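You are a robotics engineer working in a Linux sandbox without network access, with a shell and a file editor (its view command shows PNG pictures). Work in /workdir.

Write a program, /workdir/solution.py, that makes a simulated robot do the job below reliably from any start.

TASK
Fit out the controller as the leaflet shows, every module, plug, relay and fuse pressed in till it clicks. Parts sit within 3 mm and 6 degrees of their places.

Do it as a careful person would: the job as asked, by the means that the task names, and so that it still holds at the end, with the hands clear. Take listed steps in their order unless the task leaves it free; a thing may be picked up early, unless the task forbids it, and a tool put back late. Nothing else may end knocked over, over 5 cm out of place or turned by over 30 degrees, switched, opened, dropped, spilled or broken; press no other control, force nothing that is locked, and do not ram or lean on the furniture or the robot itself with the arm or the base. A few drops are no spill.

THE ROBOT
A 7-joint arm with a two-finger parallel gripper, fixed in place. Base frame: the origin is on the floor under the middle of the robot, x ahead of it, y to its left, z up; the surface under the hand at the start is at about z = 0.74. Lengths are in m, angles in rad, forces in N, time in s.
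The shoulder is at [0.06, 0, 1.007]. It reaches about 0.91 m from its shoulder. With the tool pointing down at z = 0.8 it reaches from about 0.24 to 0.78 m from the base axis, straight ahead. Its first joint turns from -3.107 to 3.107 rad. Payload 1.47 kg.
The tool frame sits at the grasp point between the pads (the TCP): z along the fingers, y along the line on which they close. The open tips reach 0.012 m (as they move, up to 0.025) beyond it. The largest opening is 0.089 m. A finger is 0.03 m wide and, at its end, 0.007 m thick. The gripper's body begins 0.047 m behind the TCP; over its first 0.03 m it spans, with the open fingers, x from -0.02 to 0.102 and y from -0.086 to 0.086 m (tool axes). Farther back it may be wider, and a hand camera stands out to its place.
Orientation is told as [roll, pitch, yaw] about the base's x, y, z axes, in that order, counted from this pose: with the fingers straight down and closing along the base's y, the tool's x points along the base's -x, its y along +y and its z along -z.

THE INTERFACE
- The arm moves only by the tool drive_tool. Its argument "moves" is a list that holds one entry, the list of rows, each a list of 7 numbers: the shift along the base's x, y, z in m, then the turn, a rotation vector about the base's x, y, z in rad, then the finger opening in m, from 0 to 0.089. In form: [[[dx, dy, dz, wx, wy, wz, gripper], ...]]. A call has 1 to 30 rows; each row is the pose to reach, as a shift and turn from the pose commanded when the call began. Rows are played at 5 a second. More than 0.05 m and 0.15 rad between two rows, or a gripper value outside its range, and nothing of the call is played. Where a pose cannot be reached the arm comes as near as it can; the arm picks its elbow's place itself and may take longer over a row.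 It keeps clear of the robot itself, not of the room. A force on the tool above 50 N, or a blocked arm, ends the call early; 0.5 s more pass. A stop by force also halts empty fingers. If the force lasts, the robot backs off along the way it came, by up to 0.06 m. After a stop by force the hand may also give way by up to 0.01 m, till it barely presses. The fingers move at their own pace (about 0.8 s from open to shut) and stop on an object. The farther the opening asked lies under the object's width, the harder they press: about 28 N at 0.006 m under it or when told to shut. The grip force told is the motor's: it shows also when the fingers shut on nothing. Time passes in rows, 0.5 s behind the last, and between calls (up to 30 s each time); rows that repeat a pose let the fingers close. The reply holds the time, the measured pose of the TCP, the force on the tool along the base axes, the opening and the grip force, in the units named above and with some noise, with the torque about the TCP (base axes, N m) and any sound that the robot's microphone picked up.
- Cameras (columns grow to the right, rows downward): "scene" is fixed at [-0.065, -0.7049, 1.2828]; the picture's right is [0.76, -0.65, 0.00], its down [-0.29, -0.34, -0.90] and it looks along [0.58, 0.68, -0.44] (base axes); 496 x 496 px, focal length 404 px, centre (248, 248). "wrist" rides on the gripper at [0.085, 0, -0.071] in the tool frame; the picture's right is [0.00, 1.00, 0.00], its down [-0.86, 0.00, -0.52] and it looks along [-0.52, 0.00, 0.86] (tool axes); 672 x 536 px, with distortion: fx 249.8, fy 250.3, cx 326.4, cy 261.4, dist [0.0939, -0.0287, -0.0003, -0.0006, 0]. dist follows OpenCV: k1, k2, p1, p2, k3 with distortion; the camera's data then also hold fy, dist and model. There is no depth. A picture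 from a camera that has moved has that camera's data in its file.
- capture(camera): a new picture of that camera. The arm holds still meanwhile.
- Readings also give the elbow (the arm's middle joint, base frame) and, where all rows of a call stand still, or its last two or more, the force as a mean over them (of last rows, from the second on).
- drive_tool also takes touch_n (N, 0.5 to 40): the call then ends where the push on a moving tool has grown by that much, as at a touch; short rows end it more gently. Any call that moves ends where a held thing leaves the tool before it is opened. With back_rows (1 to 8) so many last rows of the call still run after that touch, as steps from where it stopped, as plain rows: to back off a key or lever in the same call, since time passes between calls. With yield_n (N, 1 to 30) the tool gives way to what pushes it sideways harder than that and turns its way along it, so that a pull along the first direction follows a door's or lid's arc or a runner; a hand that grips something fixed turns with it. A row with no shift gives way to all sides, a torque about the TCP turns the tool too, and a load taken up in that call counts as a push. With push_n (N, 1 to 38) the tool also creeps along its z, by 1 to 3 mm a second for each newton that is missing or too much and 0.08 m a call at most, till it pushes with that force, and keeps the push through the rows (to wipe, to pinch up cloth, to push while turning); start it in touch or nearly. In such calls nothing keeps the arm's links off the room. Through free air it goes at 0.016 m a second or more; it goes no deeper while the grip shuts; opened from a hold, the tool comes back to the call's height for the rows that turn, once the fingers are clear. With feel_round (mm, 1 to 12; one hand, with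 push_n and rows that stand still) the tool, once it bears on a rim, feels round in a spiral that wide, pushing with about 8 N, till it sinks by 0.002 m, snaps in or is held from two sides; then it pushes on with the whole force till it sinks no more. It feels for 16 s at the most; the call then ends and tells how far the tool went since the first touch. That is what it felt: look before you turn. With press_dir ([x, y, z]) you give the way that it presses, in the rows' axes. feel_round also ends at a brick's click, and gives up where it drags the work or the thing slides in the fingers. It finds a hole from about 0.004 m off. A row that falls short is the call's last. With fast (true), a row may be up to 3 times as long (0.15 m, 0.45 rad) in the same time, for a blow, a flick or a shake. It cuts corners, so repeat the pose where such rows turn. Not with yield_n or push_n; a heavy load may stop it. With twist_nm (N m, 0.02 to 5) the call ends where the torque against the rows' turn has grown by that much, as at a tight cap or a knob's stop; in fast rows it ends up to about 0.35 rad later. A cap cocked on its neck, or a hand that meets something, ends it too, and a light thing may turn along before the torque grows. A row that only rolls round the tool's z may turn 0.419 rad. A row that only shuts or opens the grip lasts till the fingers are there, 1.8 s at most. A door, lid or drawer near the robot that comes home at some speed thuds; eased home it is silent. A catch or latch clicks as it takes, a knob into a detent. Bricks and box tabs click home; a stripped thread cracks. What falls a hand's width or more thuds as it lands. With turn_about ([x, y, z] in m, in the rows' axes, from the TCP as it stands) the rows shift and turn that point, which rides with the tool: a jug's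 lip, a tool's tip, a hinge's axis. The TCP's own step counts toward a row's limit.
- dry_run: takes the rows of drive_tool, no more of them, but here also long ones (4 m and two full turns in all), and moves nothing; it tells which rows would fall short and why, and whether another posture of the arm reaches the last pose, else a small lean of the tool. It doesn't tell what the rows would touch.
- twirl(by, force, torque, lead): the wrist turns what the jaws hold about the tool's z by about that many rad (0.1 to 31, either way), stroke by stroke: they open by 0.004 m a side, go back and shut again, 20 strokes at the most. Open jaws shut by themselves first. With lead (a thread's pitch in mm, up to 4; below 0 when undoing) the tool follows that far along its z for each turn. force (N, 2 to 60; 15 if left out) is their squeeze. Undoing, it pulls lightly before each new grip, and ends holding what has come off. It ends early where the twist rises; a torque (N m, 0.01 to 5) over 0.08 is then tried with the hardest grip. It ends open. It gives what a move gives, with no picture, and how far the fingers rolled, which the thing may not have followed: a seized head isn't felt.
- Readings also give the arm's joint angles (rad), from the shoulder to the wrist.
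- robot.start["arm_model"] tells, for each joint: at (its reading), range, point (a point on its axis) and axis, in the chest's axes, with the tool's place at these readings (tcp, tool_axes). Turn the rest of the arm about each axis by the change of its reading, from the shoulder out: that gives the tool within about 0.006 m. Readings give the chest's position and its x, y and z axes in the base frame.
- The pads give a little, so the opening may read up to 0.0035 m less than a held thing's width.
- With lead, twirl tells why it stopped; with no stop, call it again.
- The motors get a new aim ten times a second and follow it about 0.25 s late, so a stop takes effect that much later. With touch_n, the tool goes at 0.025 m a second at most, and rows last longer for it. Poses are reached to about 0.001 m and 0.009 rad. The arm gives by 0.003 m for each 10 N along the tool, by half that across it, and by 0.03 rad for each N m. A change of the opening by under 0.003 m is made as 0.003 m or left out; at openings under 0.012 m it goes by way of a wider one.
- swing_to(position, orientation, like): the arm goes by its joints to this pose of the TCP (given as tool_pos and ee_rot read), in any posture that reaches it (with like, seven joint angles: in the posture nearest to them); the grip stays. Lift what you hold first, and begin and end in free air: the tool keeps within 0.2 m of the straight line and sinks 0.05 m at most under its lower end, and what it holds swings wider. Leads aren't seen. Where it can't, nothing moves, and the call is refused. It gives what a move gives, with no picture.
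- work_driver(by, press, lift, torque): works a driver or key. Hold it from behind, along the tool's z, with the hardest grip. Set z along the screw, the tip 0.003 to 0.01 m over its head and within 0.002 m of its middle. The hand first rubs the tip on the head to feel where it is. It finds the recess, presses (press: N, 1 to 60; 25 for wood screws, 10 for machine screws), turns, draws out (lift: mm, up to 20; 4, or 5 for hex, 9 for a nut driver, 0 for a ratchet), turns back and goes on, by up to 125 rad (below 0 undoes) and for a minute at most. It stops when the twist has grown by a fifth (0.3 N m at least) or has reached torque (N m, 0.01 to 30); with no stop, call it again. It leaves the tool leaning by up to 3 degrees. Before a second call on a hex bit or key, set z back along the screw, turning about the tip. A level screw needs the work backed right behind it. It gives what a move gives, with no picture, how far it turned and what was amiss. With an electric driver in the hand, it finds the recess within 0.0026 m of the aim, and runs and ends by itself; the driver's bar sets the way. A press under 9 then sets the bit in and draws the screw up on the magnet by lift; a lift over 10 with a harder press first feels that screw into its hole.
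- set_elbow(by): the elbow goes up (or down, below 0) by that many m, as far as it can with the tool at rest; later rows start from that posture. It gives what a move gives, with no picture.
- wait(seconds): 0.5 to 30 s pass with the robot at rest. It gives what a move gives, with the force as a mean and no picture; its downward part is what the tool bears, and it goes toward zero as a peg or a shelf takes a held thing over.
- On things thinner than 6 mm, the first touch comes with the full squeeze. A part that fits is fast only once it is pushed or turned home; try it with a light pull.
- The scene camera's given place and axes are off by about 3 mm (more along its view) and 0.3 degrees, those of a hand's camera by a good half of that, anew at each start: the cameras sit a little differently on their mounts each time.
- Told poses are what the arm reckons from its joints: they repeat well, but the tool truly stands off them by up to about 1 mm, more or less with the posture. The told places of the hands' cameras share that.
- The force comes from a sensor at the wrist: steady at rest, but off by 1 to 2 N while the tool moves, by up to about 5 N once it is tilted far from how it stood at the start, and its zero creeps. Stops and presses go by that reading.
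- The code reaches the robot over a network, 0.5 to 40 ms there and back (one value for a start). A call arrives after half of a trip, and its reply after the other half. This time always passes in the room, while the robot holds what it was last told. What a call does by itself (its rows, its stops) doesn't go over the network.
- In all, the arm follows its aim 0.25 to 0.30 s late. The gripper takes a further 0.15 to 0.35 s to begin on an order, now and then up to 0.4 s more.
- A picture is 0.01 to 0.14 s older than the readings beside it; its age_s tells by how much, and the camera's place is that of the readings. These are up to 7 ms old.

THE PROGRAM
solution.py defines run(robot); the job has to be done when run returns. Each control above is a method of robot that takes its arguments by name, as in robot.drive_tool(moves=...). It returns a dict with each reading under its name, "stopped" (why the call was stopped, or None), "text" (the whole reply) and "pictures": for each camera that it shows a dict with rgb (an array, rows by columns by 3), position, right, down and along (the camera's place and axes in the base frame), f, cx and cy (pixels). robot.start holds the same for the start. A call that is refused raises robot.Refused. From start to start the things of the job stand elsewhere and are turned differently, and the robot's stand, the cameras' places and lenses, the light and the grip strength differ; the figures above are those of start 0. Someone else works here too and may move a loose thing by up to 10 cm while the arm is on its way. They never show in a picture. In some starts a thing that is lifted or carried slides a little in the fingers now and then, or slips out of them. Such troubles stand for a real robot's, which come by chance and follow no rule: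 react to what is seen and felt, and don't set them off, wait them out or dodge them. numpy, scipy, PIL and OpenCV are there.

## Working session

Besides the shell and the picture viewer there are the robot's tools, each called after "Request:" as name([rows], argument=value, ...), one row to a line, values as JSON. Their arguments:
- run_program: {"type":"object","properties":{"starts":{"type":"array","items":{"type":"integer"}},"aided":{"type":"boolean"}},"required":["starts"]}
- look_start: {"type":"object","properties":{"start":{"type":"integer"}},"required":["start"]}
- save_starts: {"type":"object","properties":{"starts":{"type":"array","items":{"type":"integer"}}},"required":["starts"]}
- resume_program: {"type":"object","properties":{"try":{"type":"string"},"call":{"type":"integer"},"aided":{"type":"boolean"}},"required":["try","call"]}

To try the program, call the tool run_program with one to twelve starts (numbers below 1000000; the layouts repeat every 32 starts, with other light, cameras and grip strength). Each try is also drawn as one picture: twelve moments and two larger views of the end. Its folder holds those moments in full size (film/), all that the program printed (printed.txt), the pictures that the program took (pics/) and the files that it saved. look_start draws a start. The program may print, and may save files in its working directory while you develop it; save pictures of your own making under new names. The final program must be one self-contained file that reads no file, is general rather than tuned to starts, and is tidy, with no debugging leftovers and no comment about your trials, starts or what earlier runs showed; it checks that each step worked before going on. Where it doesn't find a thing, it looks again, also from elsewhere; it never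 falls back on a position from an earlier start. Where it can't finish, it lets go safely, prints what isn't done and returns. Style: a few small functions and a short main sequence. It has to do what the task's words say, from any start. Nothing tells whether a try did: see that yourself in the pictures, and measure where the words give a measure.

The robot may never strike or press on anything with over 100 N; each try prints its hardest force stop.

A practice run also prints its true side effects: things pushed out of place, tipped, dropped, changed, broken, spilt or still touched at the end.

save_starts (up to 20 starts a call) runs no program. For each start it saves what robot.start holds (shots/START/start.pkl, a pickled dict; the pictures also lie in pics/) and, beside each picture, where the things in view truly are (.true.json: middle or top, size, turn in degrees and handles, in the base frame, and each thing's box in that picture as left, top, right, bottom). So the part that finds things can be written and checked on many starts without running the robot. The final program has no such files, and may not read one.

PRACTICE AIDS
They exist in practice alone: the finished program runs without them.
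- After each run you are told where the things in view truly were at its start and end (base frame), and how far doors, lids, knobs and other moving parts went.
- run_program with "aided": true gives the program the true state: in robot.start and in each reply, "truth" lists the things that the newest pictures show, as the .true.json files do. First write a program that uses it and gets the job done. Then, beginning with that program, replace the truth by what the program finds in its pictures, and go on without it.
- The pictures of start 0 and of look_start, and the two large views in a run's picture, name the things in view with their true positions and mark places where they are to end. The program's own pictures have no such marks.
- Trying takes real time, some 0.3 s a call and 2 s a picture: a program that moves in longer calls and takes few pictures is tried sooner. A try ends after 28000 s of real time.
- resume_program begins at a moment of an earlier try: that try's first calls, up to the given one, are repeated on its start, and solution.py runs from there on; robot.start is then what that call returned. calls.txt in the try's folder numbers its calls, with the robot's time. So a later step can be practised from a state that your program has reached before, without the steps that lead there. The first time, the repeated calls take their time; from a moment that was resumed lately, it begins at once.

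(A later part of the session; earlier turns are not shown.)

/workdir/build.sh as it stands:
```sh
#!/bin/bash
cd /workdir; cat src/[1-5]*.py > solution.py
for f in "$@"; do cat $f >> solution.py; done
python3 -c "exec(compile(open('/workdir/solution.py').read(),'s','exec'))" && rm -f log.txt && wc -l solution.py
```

```bash
cd /workdir && cat src/40*.py src/45*.py
```

```text
# ---------------------------------------------------------------- planning

Grips = namedtuple("Grips", "tools costs offsets")
Move = namedtuple("Move", "grip axis breadth goal")
Station = namedtuple("Station", "above pose joints")
PLAY = 0.0045
MARGIN = 0.014
WAYS_OUT = [(0, 0), (0.02, 0), (0.04, 0), (0.06, 0), (0.085, 0), (0.11, 0), (0.15, 0), (0.2, 0),
            (0.055, 0.04), (0.055, 0.08), (0.055, 0.13), (0, 0.04), (0, 0.1)]
SKEWS = np.vstack([np.outer((0, 1, -1, 2, -2, 3, -3), UP), [(0, -1, 0), (1, 0, 0), (-1, 0, 0)]]) * 0.2
HUBS = [(0.45, 0.21), (0.55, 0.21), (0.42, 0.3)]


def gripping_boxes(breadth, width):
    """The room that the hand needs to open round a breadth and to shut to a width."""
    return hand_boxes(min(OPEN, breadth + 2 * PLAY)) + finger_boxes(width)[:2]


@lru_cache(6)
def grip_table(kind, axis):
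    """Tool poses, in the part's frame, that hold it firmly with the fingers closing along an axis."""
    width = kind.size[axis]
    side, angle, deep, across = grid((-1, 1), np.arange(72) * np.pi / 36,
                                     np.r_[-32:-15:4, -14:9:2] * MM, np.arange(-24, 25, 4) * MM).T
    closing = np.outer(side, np.eye(3)[axis])
    along = np.outer(np.cos(angle), np.eye(3)[axis - 1]) + np.outer(np.sin(angle), np.eye(3)[axis - 2])
    axes = np.stack([np.cross(closing, along), closing, along], -1)
    tools = pose(along * (deep - tip_length(width))[:, None] + axes[..., 0] * across[:, None], axes)
    pad = grid(np.arange(-13.5, 14, 3), [0], -np.arange(1.5, 36, 3)) * MM + UP * tip_length(width)
    count, total = np.zeros(len(tools)), np.zeros((len(tools), 3))
    for point in pad:
        places = tools[:, :3, :3] @ point + tools[:, :3, 3]
        touching = (np.abs(places) < kind.size / 2 - 0.5 * MM).all(1)
        count, total = count + touching, total + places * touching[:, None]
    area, middle = 9 * count, total / np.maximum(count, 1)[:, None]
    offsets = np.linalg.norm(middle[:, :2], axis=1)
    costs = -np.log(area + 1) + 60 * offsets + 15 * np.abs(across) + 0.8 * (axis != 1)
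    keep = np.flatnonzero((area > 3 * kind.size.max() / MM) & (length(middle) < 0.028))
    keep = keep[clearance(tools[keep], PALM, kind.bulk, 0.008) > 0.007]
    if kind.extras:
        keep = keep[clearance(tools[keep], finger_boxes(width + 2 * PLAY), kind.extras, 0.005) > 0.0035]
    return Grips(tools[keep], costs[keep], offsets[keep])


def usable_grips(kind, axis, places, pushing):
    """The grips along an axis that the arm can reach at all places, and their costs."""
    grips, costs, offsets = grip_table(kind, axis)
    keep = np.flatnonzero(offsets < (0.003 if pushing else 1))
    for place in places:
        keep = keep[grips[keep, :3, 2] @ place[2, :3] < -0.42]
    grips, costs = grips[keep], costs[keep]
    for place in places:
        tools = place @ grips
        far = np.maximum(stretch(tools), stretch(raised(tools, 0.06)))
        costs = costs + 1.5 * (1 + tools[:, 2, 2]) + 0.15 * twist(tools) ** 2 + 15 * np.maximum(far - 0.62, 0)
        costs[(far > REACH) | (np.abs(twist(tools)) > 2.8)] = np.inf
    order = np.argsort(costs)[:np.isfinite(costs).sum()]
    return grips[order], costs[order]


def best_grip(kind, start, goal, obstacles, kinematics, pushing=False, skew=(0, 0, 0)):
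    """The best move that takes a part from one pose to another in a single hold, or None."""
    found, askew = [], pose(axes=turn(skew @ start[:3, :3]))
    places, breadths = (start @ askew, goal @ askew), kind.size @ np.abs(askew[:3, :3])
    for axis in range(3):
        if max(abs(start[2, axis]), abs(goal[2, axis])) > 0.65 or breadths[axis] > OPEN - PLAY:
            continue
        grips, costs = usable_grips(kind, axis, places, pushing)
        hand = gripping_boxes(breadths[axis], kind.size[axis])
        for first in range(0, len(grips), 400):
            batch, cost = grips[first:first + 400], costs[first:first + 400]
            for place, height in itertools.product(places, (0, 0.02, 0.045)):
                room = clearance(raised(place @ batch, height), hand, obstacles, 0.005)
                batch, cost = batch[room > 0.0015], (cost + (height == 0) * 200 * (0.005 - room))[room > 0.0015]
            solved = (k for k in np.argsort(cost)[:6] if all(kinematics.solve(place @ batch[k]) is not None for place in places))
            best = next(solved, None)
            if best is not None:
                found.append((cost[best], Move(askew @ batch[best], axis, breadths[axis], goal)))
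                break
    return min(found, key=lambda entry: entry[0])[1] if found else None


def turns_needed(frame):
    """How many quarter turns would stand a part upright."""
    return int(round(np.arccos(np.clip(frame[2, 2], -1, 1)) / (np.pi / 2)))


def free_spots(obstacles):
    """A few places on the table with the most room around them, well within reach and off its edges."""
    spots = grid(np.arange(0.38, 0.63, 0.02), np.arange(-0.46, 0.47, 0.02), [TABLE + 0.02])
    room = np.min([outside(spots, box) for box in obstacles if box is not ROOM[0]], 0)
    worth = np.minimum(room, 0.12) - 0.2 * np.abs(np.linalg.norm(spots[:, :2], axis=1) - 0.54)
    worth += 0.15 * np.minimum(spots[:, :2] - (0.5, -0.33), 0).sum(1) + RANDOM.uniform(0, 0.01, len(spots))
    chosen = []
    for _ in range(4):
        chosen.append(spots[worth.argmax()])
        worth[np.linalg.norm(spots - chosen[-1], axis=1) < 0.12] = -1
    return chosen


def plan_move(kind, start, seat, obstacles, kinematics):
    """The first move of the shortest series that brings a part to its seat, or None."""
    def first_move(frame, spare):
        if not spare:
            return best_grip(kind, frame, seat, obstacles, kinematics, True) if frame[2, 2] > 0.6 else None
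        for k, rest in enumerate(rests):
            if turns_needed(rest) < spare and rest[2, :3] @ frame[2, :3] > -0.5:
                move = best_grip(kind, frame, rest, obstacles, kinematics)
                if move and (k, spare) not in leads_on:
                    leads_on[k, spare] = bool(first_move(rest, spare - 1))
                if move and leads_on[k, spare]:
                    return move
        return None

    move, leads_on = first_move(start, 0), {}
    if move or not best_grip(kind, start, start, obstacles, kinematics):
        return move
    yaws, spots = sorted(np.arange(-5, 7) * np.pi / 6, key=abs), free_spots(obstacles)
    rests = [resting(kind, spot, turn(UP * (heading(spot) + yaw)) @ face)
             for face in FACES for yaw in yaws for spot in spots]
    rests = [rest for rest in rests if clearance(raised(rest, 0.02)[None], kind.bulk, obstacles)[0] > 0.015]
    return next(filter(None, (first_move(start, spare) for spare in (1, 2, 3))), None)


def plan_aside(kind, start, obstacles, kinematics):
    """A move that takes a part to a free spot, if need be with the fingers askew to it; or None."""
    upward = start[:3, np.abs(start[2, :3]).argmax()]
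    level = Rotation.align_vectors([UP], [upward * np.sign(upward[2])])[0].as_matrix() @ start[:3, :3]
    rests = [resting(kind, spot, turn(UP * (heading(spot) - heading(start[:3, 3]))) @ level) for spot in free_spots(obstacles)]
    sizes = [[Box(box.pose, np.maximum(box.half + margin * (box is not ROOM[0]), 0)) for box in obstacles]
             for margin in (4 * MM, 0, -2 * MM)]
    moves = (best_grip(kind, start, rest, boxes, kinematics, skew=skew * RANDOM.uniform(0.9, 1.1))
             for boxes in sizes for skew in SKEWS for rest in rests[:2])
    return next(filter(None, moves), None)


def plan_route(arm, goal, riding, obstacles, floor, detour):
    """The stations of the lowest clear way to above a goal, swinging over a floor; a detour goes higher."""
    kinematics, avoided = arm.kinematics, obstacles + [span((200, -900, 600), (1200, 900, floor / MM))]

    def clear(first, last):
        return clearance(kinematics.sweep(first.joints, last.joints), riding, avoided, MARGIN + MM).min() > MARGIN

    def stations(frame, like=None):
        rises, retreats = np.transpose(WAYS_OUT)
        aboves, back = raised(frame, rises[:, None]), UP - unit(frame[:3, 3] * (1, 1, 0))
        between, poses = (pose(np.outer(retreats * share, back)) @ aboves for share in (0.4, 1))
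        free = (clearance(between, riding, obstacles) > 2 * MM) & (clearance(poses, riding, avoided) > MARGIN + 2 * MM)
        free &= stretch(aboves) < max(REACH + 5 * MM, stretch(arm.tool) + MM)
        found = [Station(aboves[k], poses[k], kinematics.solve(poses[k], like)) for k in np.flatnonzero(free)]
        return [station for station in found if station.joints is not None]

    def hub(share, radius, height):
        bearing = (1 - share) * heading(arm.tool[:3, 3]) + share * heading(goal[:3, 3])
        frame = pose((radius * np.cos(bearing), radius * np.sin(bearing), TABLE + height), attitude(bearing, 0.15))
        return Station(frame, frame, kinematics.solve(frame))

    starts, ends = stations(arm.tool, arm.joints), stations(goal)
    starts, ends = starts[detour:] + starts[:detour], ends[2 * detour:] + ends[:2 * detour]
    pairs = sorted(itertools.product(starts, ends), key=lambda pair: pair[0].pose[2, 3] + pair[1].pose[2, 3])
    for pair in pairs[:0 if detour else 30]:
        if clear(*pair):
            return pair
    for shares, place in list(itertools.product(([0.5], [0, 1]), HUBS))[2 * max(detour - 1, 0):]:
        hubs = [hub(share, *place) for share in shares]
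        first = next((start for start in starts if clear(start, hubs[0])), None)
        last = next((end for end in ends if clear(hubs[-1], end)), None)
        if first and last:
            return first, *hubs, last
    raise Trouble("there is no clear way")


# ---------------------------------------------------------------- what is known of the table

Hold = namedtuple("Hold", "part move held view")
SURE, DOUBTFUL, LOST, MISSING, HELD, SEATED = "sure", "doubtful", "lost", "missing", "held", "seated"
HINT = 0.18
EVERYWHERE = grid(np.arange(0.25, 0.93, 0.006), np.arange(-0.61, 0.6, 0.006), TABLE + np.array([0.012, 0.03, 0.05, 0.085]))
SURVEY = [(0.72, 0.2), (0.68, 0.38), (0.56, 0.4), (0.4, 0.36), (0.42, 0.15),
          (0.42, -0.17), (0.4, -0.38), (0.56, -0.42), (0.68, -0.42), (0.72, -0.24)]
CLOSE_UPS = [(0.02, -0.09, 0), (0, -0.13, -0.7), (0, -0.02, 0.7), (0, 0.02, -0.7), (0, 0.13, 0.7), (-0.02, 0.09, 0)]
CHECK_LOOKS = [(-0.03, -0.1, 0), (-0.03, 0.1, 0), (-0.03, 0, 0)]


class Part:
    """One part of the kit: its last known pose, how far that can be trusted, and how it has fared."""

    def __init__(self, kind):
        self.kind, self.pose, self.state, self.twins = kind, None, MISSING, kind.twins
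        self.misses, self.fallen = 0, False


class Cell:
    """The arm, its camera and all that stands on the table."""

    def __init__(self, robot):
        self.robot, self.arm = robot, Arm(robot)
        self.eye = Eye(robot.start["pictures"]["wrist"], self.arm.tool)
        self.parts = [Part(kind) for kind in ORDER for _ in kind.seats]
        self.board, self.board_boxes, self.leaflet_boxes, self.hold = None, [], [], None

    def among(self, *states):
        return [part for part in self.parts if part.state in states]

    def solids(self, *skipped):
        return [box for part in self.among(SURE, DOUBTFUL, SEATED) if part not in skipped
                for box in placed(part.pose, part.kind.bulk)]

    def obstacles(self, *skipped):
        return ROOM + self.board_boxes + self.leaflet_boxes + self.solids(*skipped)

    def match(self, part, views):
        return Match(part.kind, views, self.solids(part), self.board_boxes, self.leaflet_boxes)

    def check(self, arrived=True):
        """Make sure that a move arrived and that the hand still has what it had."""
        if self.hold and self.arm.gap < self.hold.part.kind.size[self.hold.move.axis] - 0.005:
            part, self.hold = self.hold.part, None
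            part.pose, part.state, part.twins = self.arm.tool, LOST, part.kind.twins
            part.misses, part.fallen = 0, True
            raise Trouble("it slipped out of the fingers")
        if not arrived:
            raise Trouble("the hand did not get where it should")

    def travel(self, goal, opening=None, floor=TABLE):
        """Go to a tool pose, or to the lowest clear one above it, and change the opening on the way."""
        arm, hold = self.arm, self.hold
        riding = hand_boxes(arm.gap) + (placed(hold.held, hold.part.kind.bulk) if hold else hand_boxes(opening))
        for detour in range(4):
            first, *others = plan_route(arm, goal, riding, self.obstacles(), floor, detour)
            for frame in (first.above, first.pose):
                self.check(apart(arm.tool, frame)[0] < 2 * MM or arm.drive(frame))
            if not hold and opening != arm.opening:
                arm.set_fingers(opening)
            try:
                for station in others:
                    self.check(arm.swing(station.pose, station.joints))
            except self.robot.Refused:
                continue
            arm.rest()
            arrived = apart(arm.tool, station.above)[0] < 0.02 or arm.drive(station.above, touch_n=5)
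            return self.check(arrived or bool(hold))  # A part that has slid in the fingers may touch early.
        raise Trouble("there is no clear way")

    def look(self):
        return View(self.eye, self.robot.capture(camera="wrist")["pictures"]["wrist"], self.arm.gap)

    def views_from(self, stands):
        """Pictures from those of some (camera place, yaw, pitch) that the arm can reach."""
        floor = TABLE + (0.13 if self.among(LOST) else 0.075)
        for place, yaw, pitch in stands:
            try:
                self.travel(pose(place, attitude(yaw, pitch)) @ pose(-CAMERA), OPEN, floor)
            except Trouble:
                continue
            yield self.look()

    def views_round(self, spot, distance):
        """Three pictures of a spot from different sides."""
        ways = [(heading(spot) + yaw, pitch) for yaw, pitch in
                [(-0.9, 0.7), (0, -0.2), (0.9, 0.7), (0, 0.1), (0, 0.6), (-0.4, 0.9), (0.4, 0.9), (0, 1.1)]]
        stands = [(spot - distance * attitude(yaw, pitch - 0.28)[:, 2], yaw, pitch) for yaw, pitch in ways]
        return list(itertools.islice(self.views_from(stands), 3))

    def views_of_board(self, height, stands):
        """Pictures from a height over the board, one for each (x, y, yaw) in the board's frame."""
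        return list(self.views_from((apply(self.board, np.array([(x, y, height)]))[0], heading(self.board[:3, 0]) + yaw, 0.25)
                                    for x, y, yaw in stands))

    def find_fixtures(self):
        """Find the leaflet and the board, and calibrate the camera on the board's contacts."""
        for y in (0, 0.1, -0.1):
            views = list(self.views_from([((0.57, y, 1.08), 0, 0.85), ((0.58, y, 1.06), 0, 0.3)]))
            self.eye.table = np.median(views[-1].image[views[-1].open * views[-1].on_table > 0.99], 0)
            board_worth, self.board = find_board(views[-1])
            leaflet_worth, leaflet = find_leaflet(views, self.board)
            if board_worth > 0.7 and leaflet_worth > 0.4:
                break
        else:
            raise Trouble("the controller and its leaflet are not to be seen")
        self.leaflet_boxes = placed(leaflet, LEAFLET)
        self.board = calibrate(self.eye, self.views_of_board(0.195, CLOSE_UPS), self.board)
        self.board_boxes = placed(self.board, BOARD)

    def confirm(self, part, views):
        """Bring a part's pose up to date from pictures, or note that it is no longer there."""
        match = self.match(part, views)
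        match.focus(part.pose[:3, 3])
        if match.used and match.colours(part.pose[None])[0, 1] > 0.55 * len(match.used):
            frame = match.refine(part.pose)
            if match.quality(frame).sum() < 0.45:
                part.state = LOST
            else:
                part.pose = frame

    def review(self, views, spot, radius):
        """Check the loose parts round a spot against some pictures."""
        for part in self.among(SURE, DOUBTFUL):
            if length((part.pose[:3, 3] - spot)[:2]) < radius:
                self.confirm(part, views)

    def search(self, part, views, region, guess=None):
        """Take a part to be where some pictures show it best; tell how well they do."""
        worth, frame = find_part(self.match(part, views), region, guess)
        if worth > HINT:
            expected = self.board if guess is None else guess
            part.pose = max(frame @ part.twins, key=lambda twin: (twin * expected).sum(0)[:3] @ (1, 0, 3))
        part.state = DOUBTFUL if worth > 0.32 else MISSING
        return worth

    def survey(self):
        """Look over the whole table for the parts whose places are not known."""
        spots = np.array(SURVEY) + RANDOM.uniform(-0.02, 0.02, (len(SURVEY), 2))
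        views = list(self.views_from([((x, y, 1.02), np.arctan2(y, x), 0.35) for x, y in spots]))
        if len(views) < 4:
            raise Trouble("the camera cannot be brought over the table")
        worth, leaflet = find_leaflet(views, self.board)
        if worth > 0.8:
            self.leaflet_boxes = placed(leaflet, LEAFLET)
        self.review(views, np.zeros(3), np.inf)
        for part in self.among(LOST, MISSING):
            worth = self.search(part, views, EVERYWHERE)
            if worth > 0.5 and part.pose[2, 2] > 0.999:
                part.state = SURE
            elif worth > HINT and part.state is MISSING:
                part.state = LOST

    def examine(self, part):
        """Look for a part where it was last, from high up if it is lost and from close by otherwise."""
        doubtful = part.state is DOUBTFUL
        distance, radius = (0.19, 0.05) if doubtful else (0.3, 0.26)
        spot = part.pose[:3, 3] if doubtful else np.r_[part.pose[:2, 3], TABLE + 0.02]
        views, part.state = self.views_round(spot, distance), MISSING
        if views:
            self.search(part, views, EVERYWHERE[length((EVERYWHERE - spot)[:, :2]) < radius], part.pose if doubtful else None)
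        if doubtful and part.state is DOUBTFUL:
            part.state = SURE
        self.review(views, spot, radius)

    def locate(self, kind):
        """The loose parts of a kind, once their places are sure and all else has been looked for."""
        wanted, surveys = [part for part in self.parts if part.kind is kind], 0
        for _ in range(40):
            unclear = self.among(LOST) + [part for part in wanted if part.state is DOUBTFUL]
            sure = [part for part in wanted if part.state is SURE]
            if unclear:
                self.examine(unclear[0])
            elif sure and (surveys or not self.among(MISSING)):
                return sure
            elif surveys < 2:
                surveys += 1
                self.survey()
            else:
                break
        raise Trouble("it is nowhere to be seen")
```

```bash
cd /workdir && cat src/50*.py; cat hooks.py
```

```text
# ---------------------------------------------------------------- the job

def make_room(cell, part, depth=2):
    """A part and its move to a free spot: the part itself, or else a neighbour that is in its way; or None."""
    kinematics, loose = cell.arm.kinematics, cell.among(SURE, DOUBTFUL)
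    move = plan_aside(part.kind, part.pose, cell.obstacles(part), kinematics)
    if move:
        return part, move
    move = depth and plan_aside(part.kind, part.pose, cell.obstacles(*loose), kinematics)
    hand = placed(part.pose @ move.grip, hand_boxes(move.breadth + 2 * PLAY)) if move else []
    blockers = [other for other in loose if other is not part and clearance(other.pose[None], other.kind.bulk, hand)[0] < PLAY]
    return next(filter(None, (make_room(cell, other, depth - 1) for other in blockers)), None)


def choose(cell, kind, seat):
    """The part to take next and its move: towards the seat, or else to make room."""
    parts = sorted(cell.locate(kind), key=lambda part: length(part.pose[:3, 3] - seat[:3, 3]))
    for part in parts:
        move = part.misses < 2 and plan_move(kind, part.pose, seat, cell.obstacles(part), cell.arm.kinematics)
        if move:
            return part, move
    choice = make_room(cell, parts[0])
    if choice is None:
        parts[0].state = DOUBTFUL
        raise Trouble("the hand has no room to take it")
    return choice


def pick(cell, part, move):
    """Take a part with the planned grip, looking at it before and after."""
    arm, planned, width = cell.arm, part.pose, part.kind.size[move.axis]
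    cell.travel(raised(planned @ move.grip, 0.07), min(OPEN, move.breadth + 2 * PLAY))
    cell.review([cell.look()], planned[:3, 3], 0.13)
    if cell.among(LOST) or apart(part.pose, planned)[0] > 0.004:
        raise Trouble("things are not where they were")
    tool, part.state, part.misses = part.pose @ move.grip, LOST, part.misses + 1
    cell.check(arm.drive(raised(tool, 0.05), touch_n=6))
    cell.check(arm.drive(tool, touch_n=6) or apart(arm.tool, tool)[0] < 0.008)
    arm.set_fingers(0)
    view, askew = cell.look(), move.breadth > width + MM
    held = inverse(arm.tool) @ part.pose if askew else find_held(cell.match(part, [view]), part.pose, move.axis)
    if held is None or not width - 0.004 < arm.gap < move.breadth + 0.002:
        arm.set_fingers(move.breadth + 2 * PLAY)
        raise Trouble("the fingers did not shut on it squarely")
    cell.hold, part.state = Hold(part, move, held, view), HELD


def measure_hold(cell):
    """Where the part now sits in the hand."""
    part, move, held, before = cell.hold
    held = follow_slide(part.kind, held, move.axis, before, cell.look())
    cell.check()
    return held


def carry(cell, goal, height):
    """Bring the held part to a height above a goal; returns the tool pose that puts it at the goal."""
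    cell.travel(raised(goal, height) @ inverse(cell.hold.held))
    tool = goal @ inverse(measure_hold(cell))
    cell.arm.drive(raised(tool, height), touch_n=5)
    cell.check()
    return tool


def release(cell, frame, state):
    """Let go of the held part, which is at a pose, and rise from it."""
    (part, move, _, _), cell.hold = cell.hold, None
    part.pose, part.state = frame, state
    cell.arm.set_fingers(move.breadth + 2 * PLAY)
    cell.arm.drive(raised(cell.arm.tool, 0.055))


def set_down(cell, rest):
    """Stand the held part on the table."""
    tool = carry(cell, rest, 0.012)
    cell.arm.touch(raised(tool, -4 * MM))
    cell.check()
    release(cell, rest, DOUBTFUL)


def press_on(cell, spot, opening):
    """Press down with the fingertips until the surface under them is as low as a spot; tell whether it is."""
    arm, tool = cell.arm, spot @ pose(UP * tip_length(opening), attitude(0, 0))
    for _ in range(3):
        cell.travel(raised(tool, 0.02), opening)
        arm.touch(raised(tool, -3 * MM))
        arm.press(slant=0.42)
        excess = arm.tool[2, 3] - tool[2, 3]
        arm.drive(raised(arm.tool, 0.04))
        if -2 * MM < excess < 3 * MM:
            return True
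    return False


def press_flat(cell, part):
    """Press a seated part flat, and the rear of the module that it is or sits on; tell whether that worked."""
    top = part.kind.size[2] / 2
    spots = [((0, 0, top), 0)] + [((0.041, 0, -top), 0)] * (part.kind in PLUGS)
    if part.kind in MODULES:
        spots = [((0.025, 0, top), 0), ((0, 0, 0.035), 0.012)]
    return all([press_on(cell, part.pose @ pose(spot), opening) for spot, opening in spots])


def out_of_place(cell, shift, tilt):
    """The fitted parts that a look over the controller does not show within some limits of their seats."""
    views, found = cell.views_of_board(0.25, CHECK_LOOKS), []
    for part in cell.among(SEATED):
        match = cell.match(part, views)
        match.focus(part.pose[:3, 3])
        frame = match.refine(part.pose)
        distance, angle = apart(frame, part.pose)
        if match.quality(frame)[1] < 0.42 or distance > shift or angle > np.radians(tilt):
            found.append(part)
    return found


def straighten(cell):
    """Press fitted parts flat again that have been pushed askew since."""
    for part in out_of_place(cell, 2 * MM, 4):
        stack = [other for other in cell.among(SEATED) if length((other.pose - part.pose)[:2, 3]) < 0.02]
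        with suppress(Trouble):
            press_flat(cell, stack[-1])


def insert(cell, seat):
    """Feel the held part into its socket, more widely with each try, and push it until it snaps."""
    arm, part, bottomed = cell.arm, cell.hold.part, 0
    for allowance, width in np.linspace((2 * MM, 3), (4.5 * MM, 5), 6):
        tool, snaps = carry(cell, seat, part.kind.depth + 4 * MM), arm.snaps
        arm.touch(tool)
        cell.check()
        if arm.tool[2, 3] < tool[2, 3] + part.kind.depth + allowance:
            arm.press(feel_round=float(width))
        if arm.snaps > snaps:
            return release(cell, seat, SEATED)
        if part.fallen and part.kind in PLUGS + FUSES:  # These look much the same upside down.
            bottomed += arm.tool[2, 3] < tool[2, 3] + 1.5 * MM
        arm.drive(raised(arm.tool, 0.03))
        if bottomed == 2:
            break
    set_down(cell, part.pose)
    if bottomed == 2:
        part.pose, part.twins = part.pose @ HALF_TURNS[2], HALF_TURNS
    straighten(cell)
    raise Trouble("it does not snap home")


def let_go(cell):
    """Put back what the hand still holds, and rise clear of the parts."""
    arm = cell.arm
    try:
        if cell.hold:
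            set_down(cell, cell.hold.part.pose)
    except Trouble:
        if cell.hold:
            arm.touch(raised(arm.tool, TABLE - arm.tool[2, 3]))
            release(cell, arm.tool @ cell.hold.held, LOST)
    arm.drive(raised(arm.tool, np.clip(TABLE + 0.12 - arm.tool[2, 3], 0, 0.06)))


def fit(cell, kind, seat):
    """Bring a part of a kind into a seat, starting afresh whenever something goes wrong."""
    for _ in range(16):
        try:
            part, move = choose(cell, kind, seat)
            pick(cell, part, move)
            if move.goal is not seat:
                set_down(cell, move.goal)
                part.misses = 0
                continue
            insert(cell, seat)
            if press_flat(cell, part):
                return True
            part.state = DOUBTFUL
            raise Trouble("it does not sit flat")
        except Trouble as trouble:
            print(f"{kind.name}: {trouble}")
            let_go(cell)
    return False


def run(robot):
    cell, steps = Cell(robot), [(kind, seat) for kind in ORDER for seat in kind.seats]
    try:
        cell.find_fixtures()
        while steps and fit(cell, steps[0][0], cell.board @ steps[0][1]):
            if steps.pop(0)[0] in (MODULES[-1], PLUGS[-1], FUSES[-1]):
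                straighten(cell)
        steps += [(part.kind, part.pose) for part in out_of_place(cell, 3 * MM, 6)]
    except Trouble as trouble:
        print(trouble)
    print("Not fitted: " + ", ".join(kind.name for kind, _ in steps) if steps else "All parts are fitted.")


# ================= dev hooks
import pickle, time, zlib
np.set_printoptions(precision=1, suppress=True, linewidth=200)
_NAMES={'grey power module':'power module','orange supply plug':'supply plug','black processor module':'processor module','purple memory key':'memory key','blue input module':'input module','blue terminal plug':'blue plug','red output module':'output module','red terminal plug':'red plug','yellow analogue module':'analogue module','yellow terminal plug':'yellow plug','green bus module':'bus module','green terminal plug':'green plug','plug-in relay':'relay'}
class _D: told=set(); limit=3600; n=0; t0=time.time(); time=0; truth=None; cell=None; log=open('log.txt','w',buffering=1)
_print=print
def _log(*a): _print(f'[{_D.time:.0f}|{time.time()-_D.t0:.0f}|p{_D.n}]',*a,file=_D.log)
def print(*a): _log('PRINT',*a); _print(*a)
def _P(P): return 'None' if P is None else f'{P[:3,3]*1000} yaw{np.degrees(heading(P[:3,0])):.0f} up{np.round(P[2,:3],2).tolist()}'
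def _err(kind,P):
    ts=[t for t in _D.truth or [] if _NAMES.get(t['name'])==kind.name]
    if not ts or P is None: return ''
    t=min(ts,key=lambda t:length(np.array(t['centre'])-P[:3,3]))
    c=(P@np.r_[0.0015*kind.keyed,0,0.0035*kind.keyed,1])[:3]
    return f" ERR{(c-t['centre'])*1000} dyaw{wrapped(heading(P[:3,0])-np.radians(t['yaw']+90))*57.3:.0f} tilt{t['tilt']}"
_note=Arm.note
def _note2(self,reply):
    _note(self,reply); _D.time=reply['time']; _D.reply=reply
    e=[l for l in reply['text'].split('\n') if l and not l.startswith(('time','tool_pos','ee_rot','force','torque','finger_gap','gripper_force','joint','elbow','chest')) and 'mean' not in l]
    e=[x for x in e if not any(w in x for w in ('as much as was asked','heard: snap','it sank and bears','since the first touch','stops so far'))]
    if e and _D.time>0: _log('   reply',[x[:110] for x in e])
    if getattr(_D,'goal',None) is not None: _log('     ',(self.tool[:3,3]-_D.goal[:3,3])*1000,self.force,np.degrees(turn_between(_D.goal,self.tool)))
Arm.note=_note2
_press=Arm.press
def _press2(self,**k):
    s=self.snaps; t=self.tool; _press(self,**k); _log('  press',k,'snaps',self.snaps-s,'went',(self.tool-t)[:3,3]*1000,self.force)
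Arm.press=_press2
_swing=Arm.swing
def _swing2(self,goal,joints):
    try: r=_swing(self,goal,joints)
    except self.robot.Refused as e: _log('   REFUSED',str(e)[:300],np.round(self.joints,2).tolist(),np.round(joints,2).tolist()); raise
    if not r or np.abs(self.joints-joints).max()>0.4: _log('   swing',r,np.round(self.joints-joints,2).tolist(),apart(self.tool,goal))
    return r
Arm.swing=_swing2
_drive=Arm.drive
def _drive2(self,goal,*a,**k):
    r=_drive(self,goal,*a,**k)
    if not r and getattr(_D,'goal',None) is None: _log('   drive fell short',(self.tool[:3,3]-goal[:3,3])*1000,np.degrees(turn_between(goal,self.tool)),self.force,str(self.stopped)[:20])
    return r
Arm.drive=_drive2
def _look(self):
    r=self.robot.capture(camera='wrist'); pic=r['pictures']['wrist']; _D.truth=r.get('truth'); _D.cell=self; _D.n+=1
    pickle.dump(dict(pic={k:v for k,v in pic.items() if k!='rgb'},png=cv2.imencode('.png',pic['rgb'])[1],tool=self.arm.tool,gap=self.arm.gap,joints=self.arm.joints,truth=_D.truth,mount=self.eye.mount,to_tool=self.eye.to_tool,table=self.eye.table,board=self.board,leaflet=[tuple(b) for b in self.leaflet_boxes],parts=[(p.kind.name,p.pose,p.state) for p in self.parts],held=self.hold and self.hold.held),open(f'p{_D.n:03d}.pkl','wb'))
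    for p in self.among(SEATED):
        ts=[t for t in _D.truth or [] if _NAMES.get(t['name'])==p.kind.name]
        if ts:
            d=min(length(np.array(t['centre'])-(p.pose@np.r_[0.0015*p.kind.keyed,0,0.0035*p.kind.keyed,1])[:3]) for t in ts)
            if d>0.0035 and (p.kind is not RELAY or d<0.025) and p.kind.name not in _D.told: _D.told.add(p.kind.name); _log('UNSEATED',p.kind.name,_err(p.kind,p.pose))
    if time.time()-_D.t0>_D.limit: raise RuntimeError('dev time limit')
    v=View(self.eye,pic,self.arm.gap); v.n=_D.n; return v
Cell.look=_look
def _wrap(owner,name,before=None,after=None):
    f=getattr(owner,name) if owner else globals()[name]
    def g(*a,**k):
        if before: before(*a,**k)
        r=f(*a,**k)
        if after: after(r,*a,**k)
        return r
    setattr(owner,name,g) if owner else globals().__setitem__(name,g)
_wrap(None,'find_board',after=lambda r,*a:_log('board',round(r[0],2),_P(r[1])))
_wrap(None,'find_leaflet',after=lambda r,*a:_log('leaflet',round(r[0],2),_P(r[1])))
_wrap(None,'calibrate',after=lambda r,eye,*a:_log('calibrated',_P(r),eye.mount[:3,3]*1000))
_wrap(None,'find_part',after=lambda r,m,region,*a:_log(' find',m.kind.name,[v.n for v in m.views],'region',np.round(np.r_[region.mean(0)[:2],np.ptp(region[:,0])/2],3).tolist(),round(r[0],2),_P(r[1]),_err(m.kind,r[1])))
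_wrap(Match,'refine',after=lambda r,m,f:_log('  refine',m.kind.name,np.round(m.quality(r),2).tolist(),'moved',(r-f)[:3,3]*1000,_err(m.kind,r),'DENIED' if m.quality(r).sum()<0.45 else ''))
_wrap(None,'choose',after=lambda r,cell,kind,seat:_log('MOVE',r[0].kind.name,'seat' if r[1].goal is seat else 'to '+_P(r[1].goal),'from',_P(r[0].pose),'axis',r[1].axis,'SKEW' if r[1].breadth>r[0].kind.size[r[1].axis]+MM else '',f'lean {np.degrees(np.arccos(min(1,-(r[0].pose@r[1].grip)[2,2]))):.0f} twist {twist(r[0].pose@r[1].grip):.1f} tip',(r[1].grip@np.r_[0,0,tip_length(r[0].kind.size[r[1].axis]),1])[:3]*1000))
_wrap(None,'follow_slide',after=lambda r,kind,held,axis,before,now:_log('  slide',1.0,(inverse(held)@r)[:3,3]*1000,np.degrees(turn_between(held,r)),_err(kind,now.tool@r)))
_wrap(None,'find_held',after=lambda r,m,f,axis:_log('  held',None if r is None else ((m.views[0].tool@r-f)[:3,3]*1000,np.round(m.quality(m.views[0].tool@r),2).tolist(),_err(m.kind,m.views[0].tool@r))))
_wrap(None,'pick',after=lambda r,cell,*a:_log('  gripped',cell.arm.gap,_D.reply['gripper_force']))
_wrap(Cell,'examine',before=lambda cell,part:_log(' EXAMINE',part.kind.name,part.state))
_wrap(Cell,'survey',before=lambda cell:_log(' SURVEY'))
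_wrap(None,'out_of_place',after=lambda r,cell,*a:_log('CHECK',a,[p.kind.name+_err(p.kind,p.pose) for p in r]))
_wrap(None,'plan_route',after=lambda r,arm,goal,riding,obst,floor,detour: detour and _log('   route',detour,len(r),[np.round(s.pose[:3,3]*1000).tolist() for s in r]))
```

```bash
cd /workdir && ./build.sh hooks.py && cat lg.sh
```

```text
1500 solution.py
#!/bin/bash
# lg.sh run [from-time] [lines]
sed -E 's/\|[0-9]+\|/|/; s/ +/ /g; s/region \[([^]]*)\]/r[\1]/; s/\[([0-9]+), ([0-9]+, ){3,}([0-9]+)\]/[\1..\3]/; s/up\[-?0.0, -?0.0, 1.0\]//g' runs/$1/log.txt | awk -F'[[|]' -v t=${2:-0} '$2>=t' | grep -Ev "${4:-ZZZ}" | cut -c1-200 | head -${3:-40}
```

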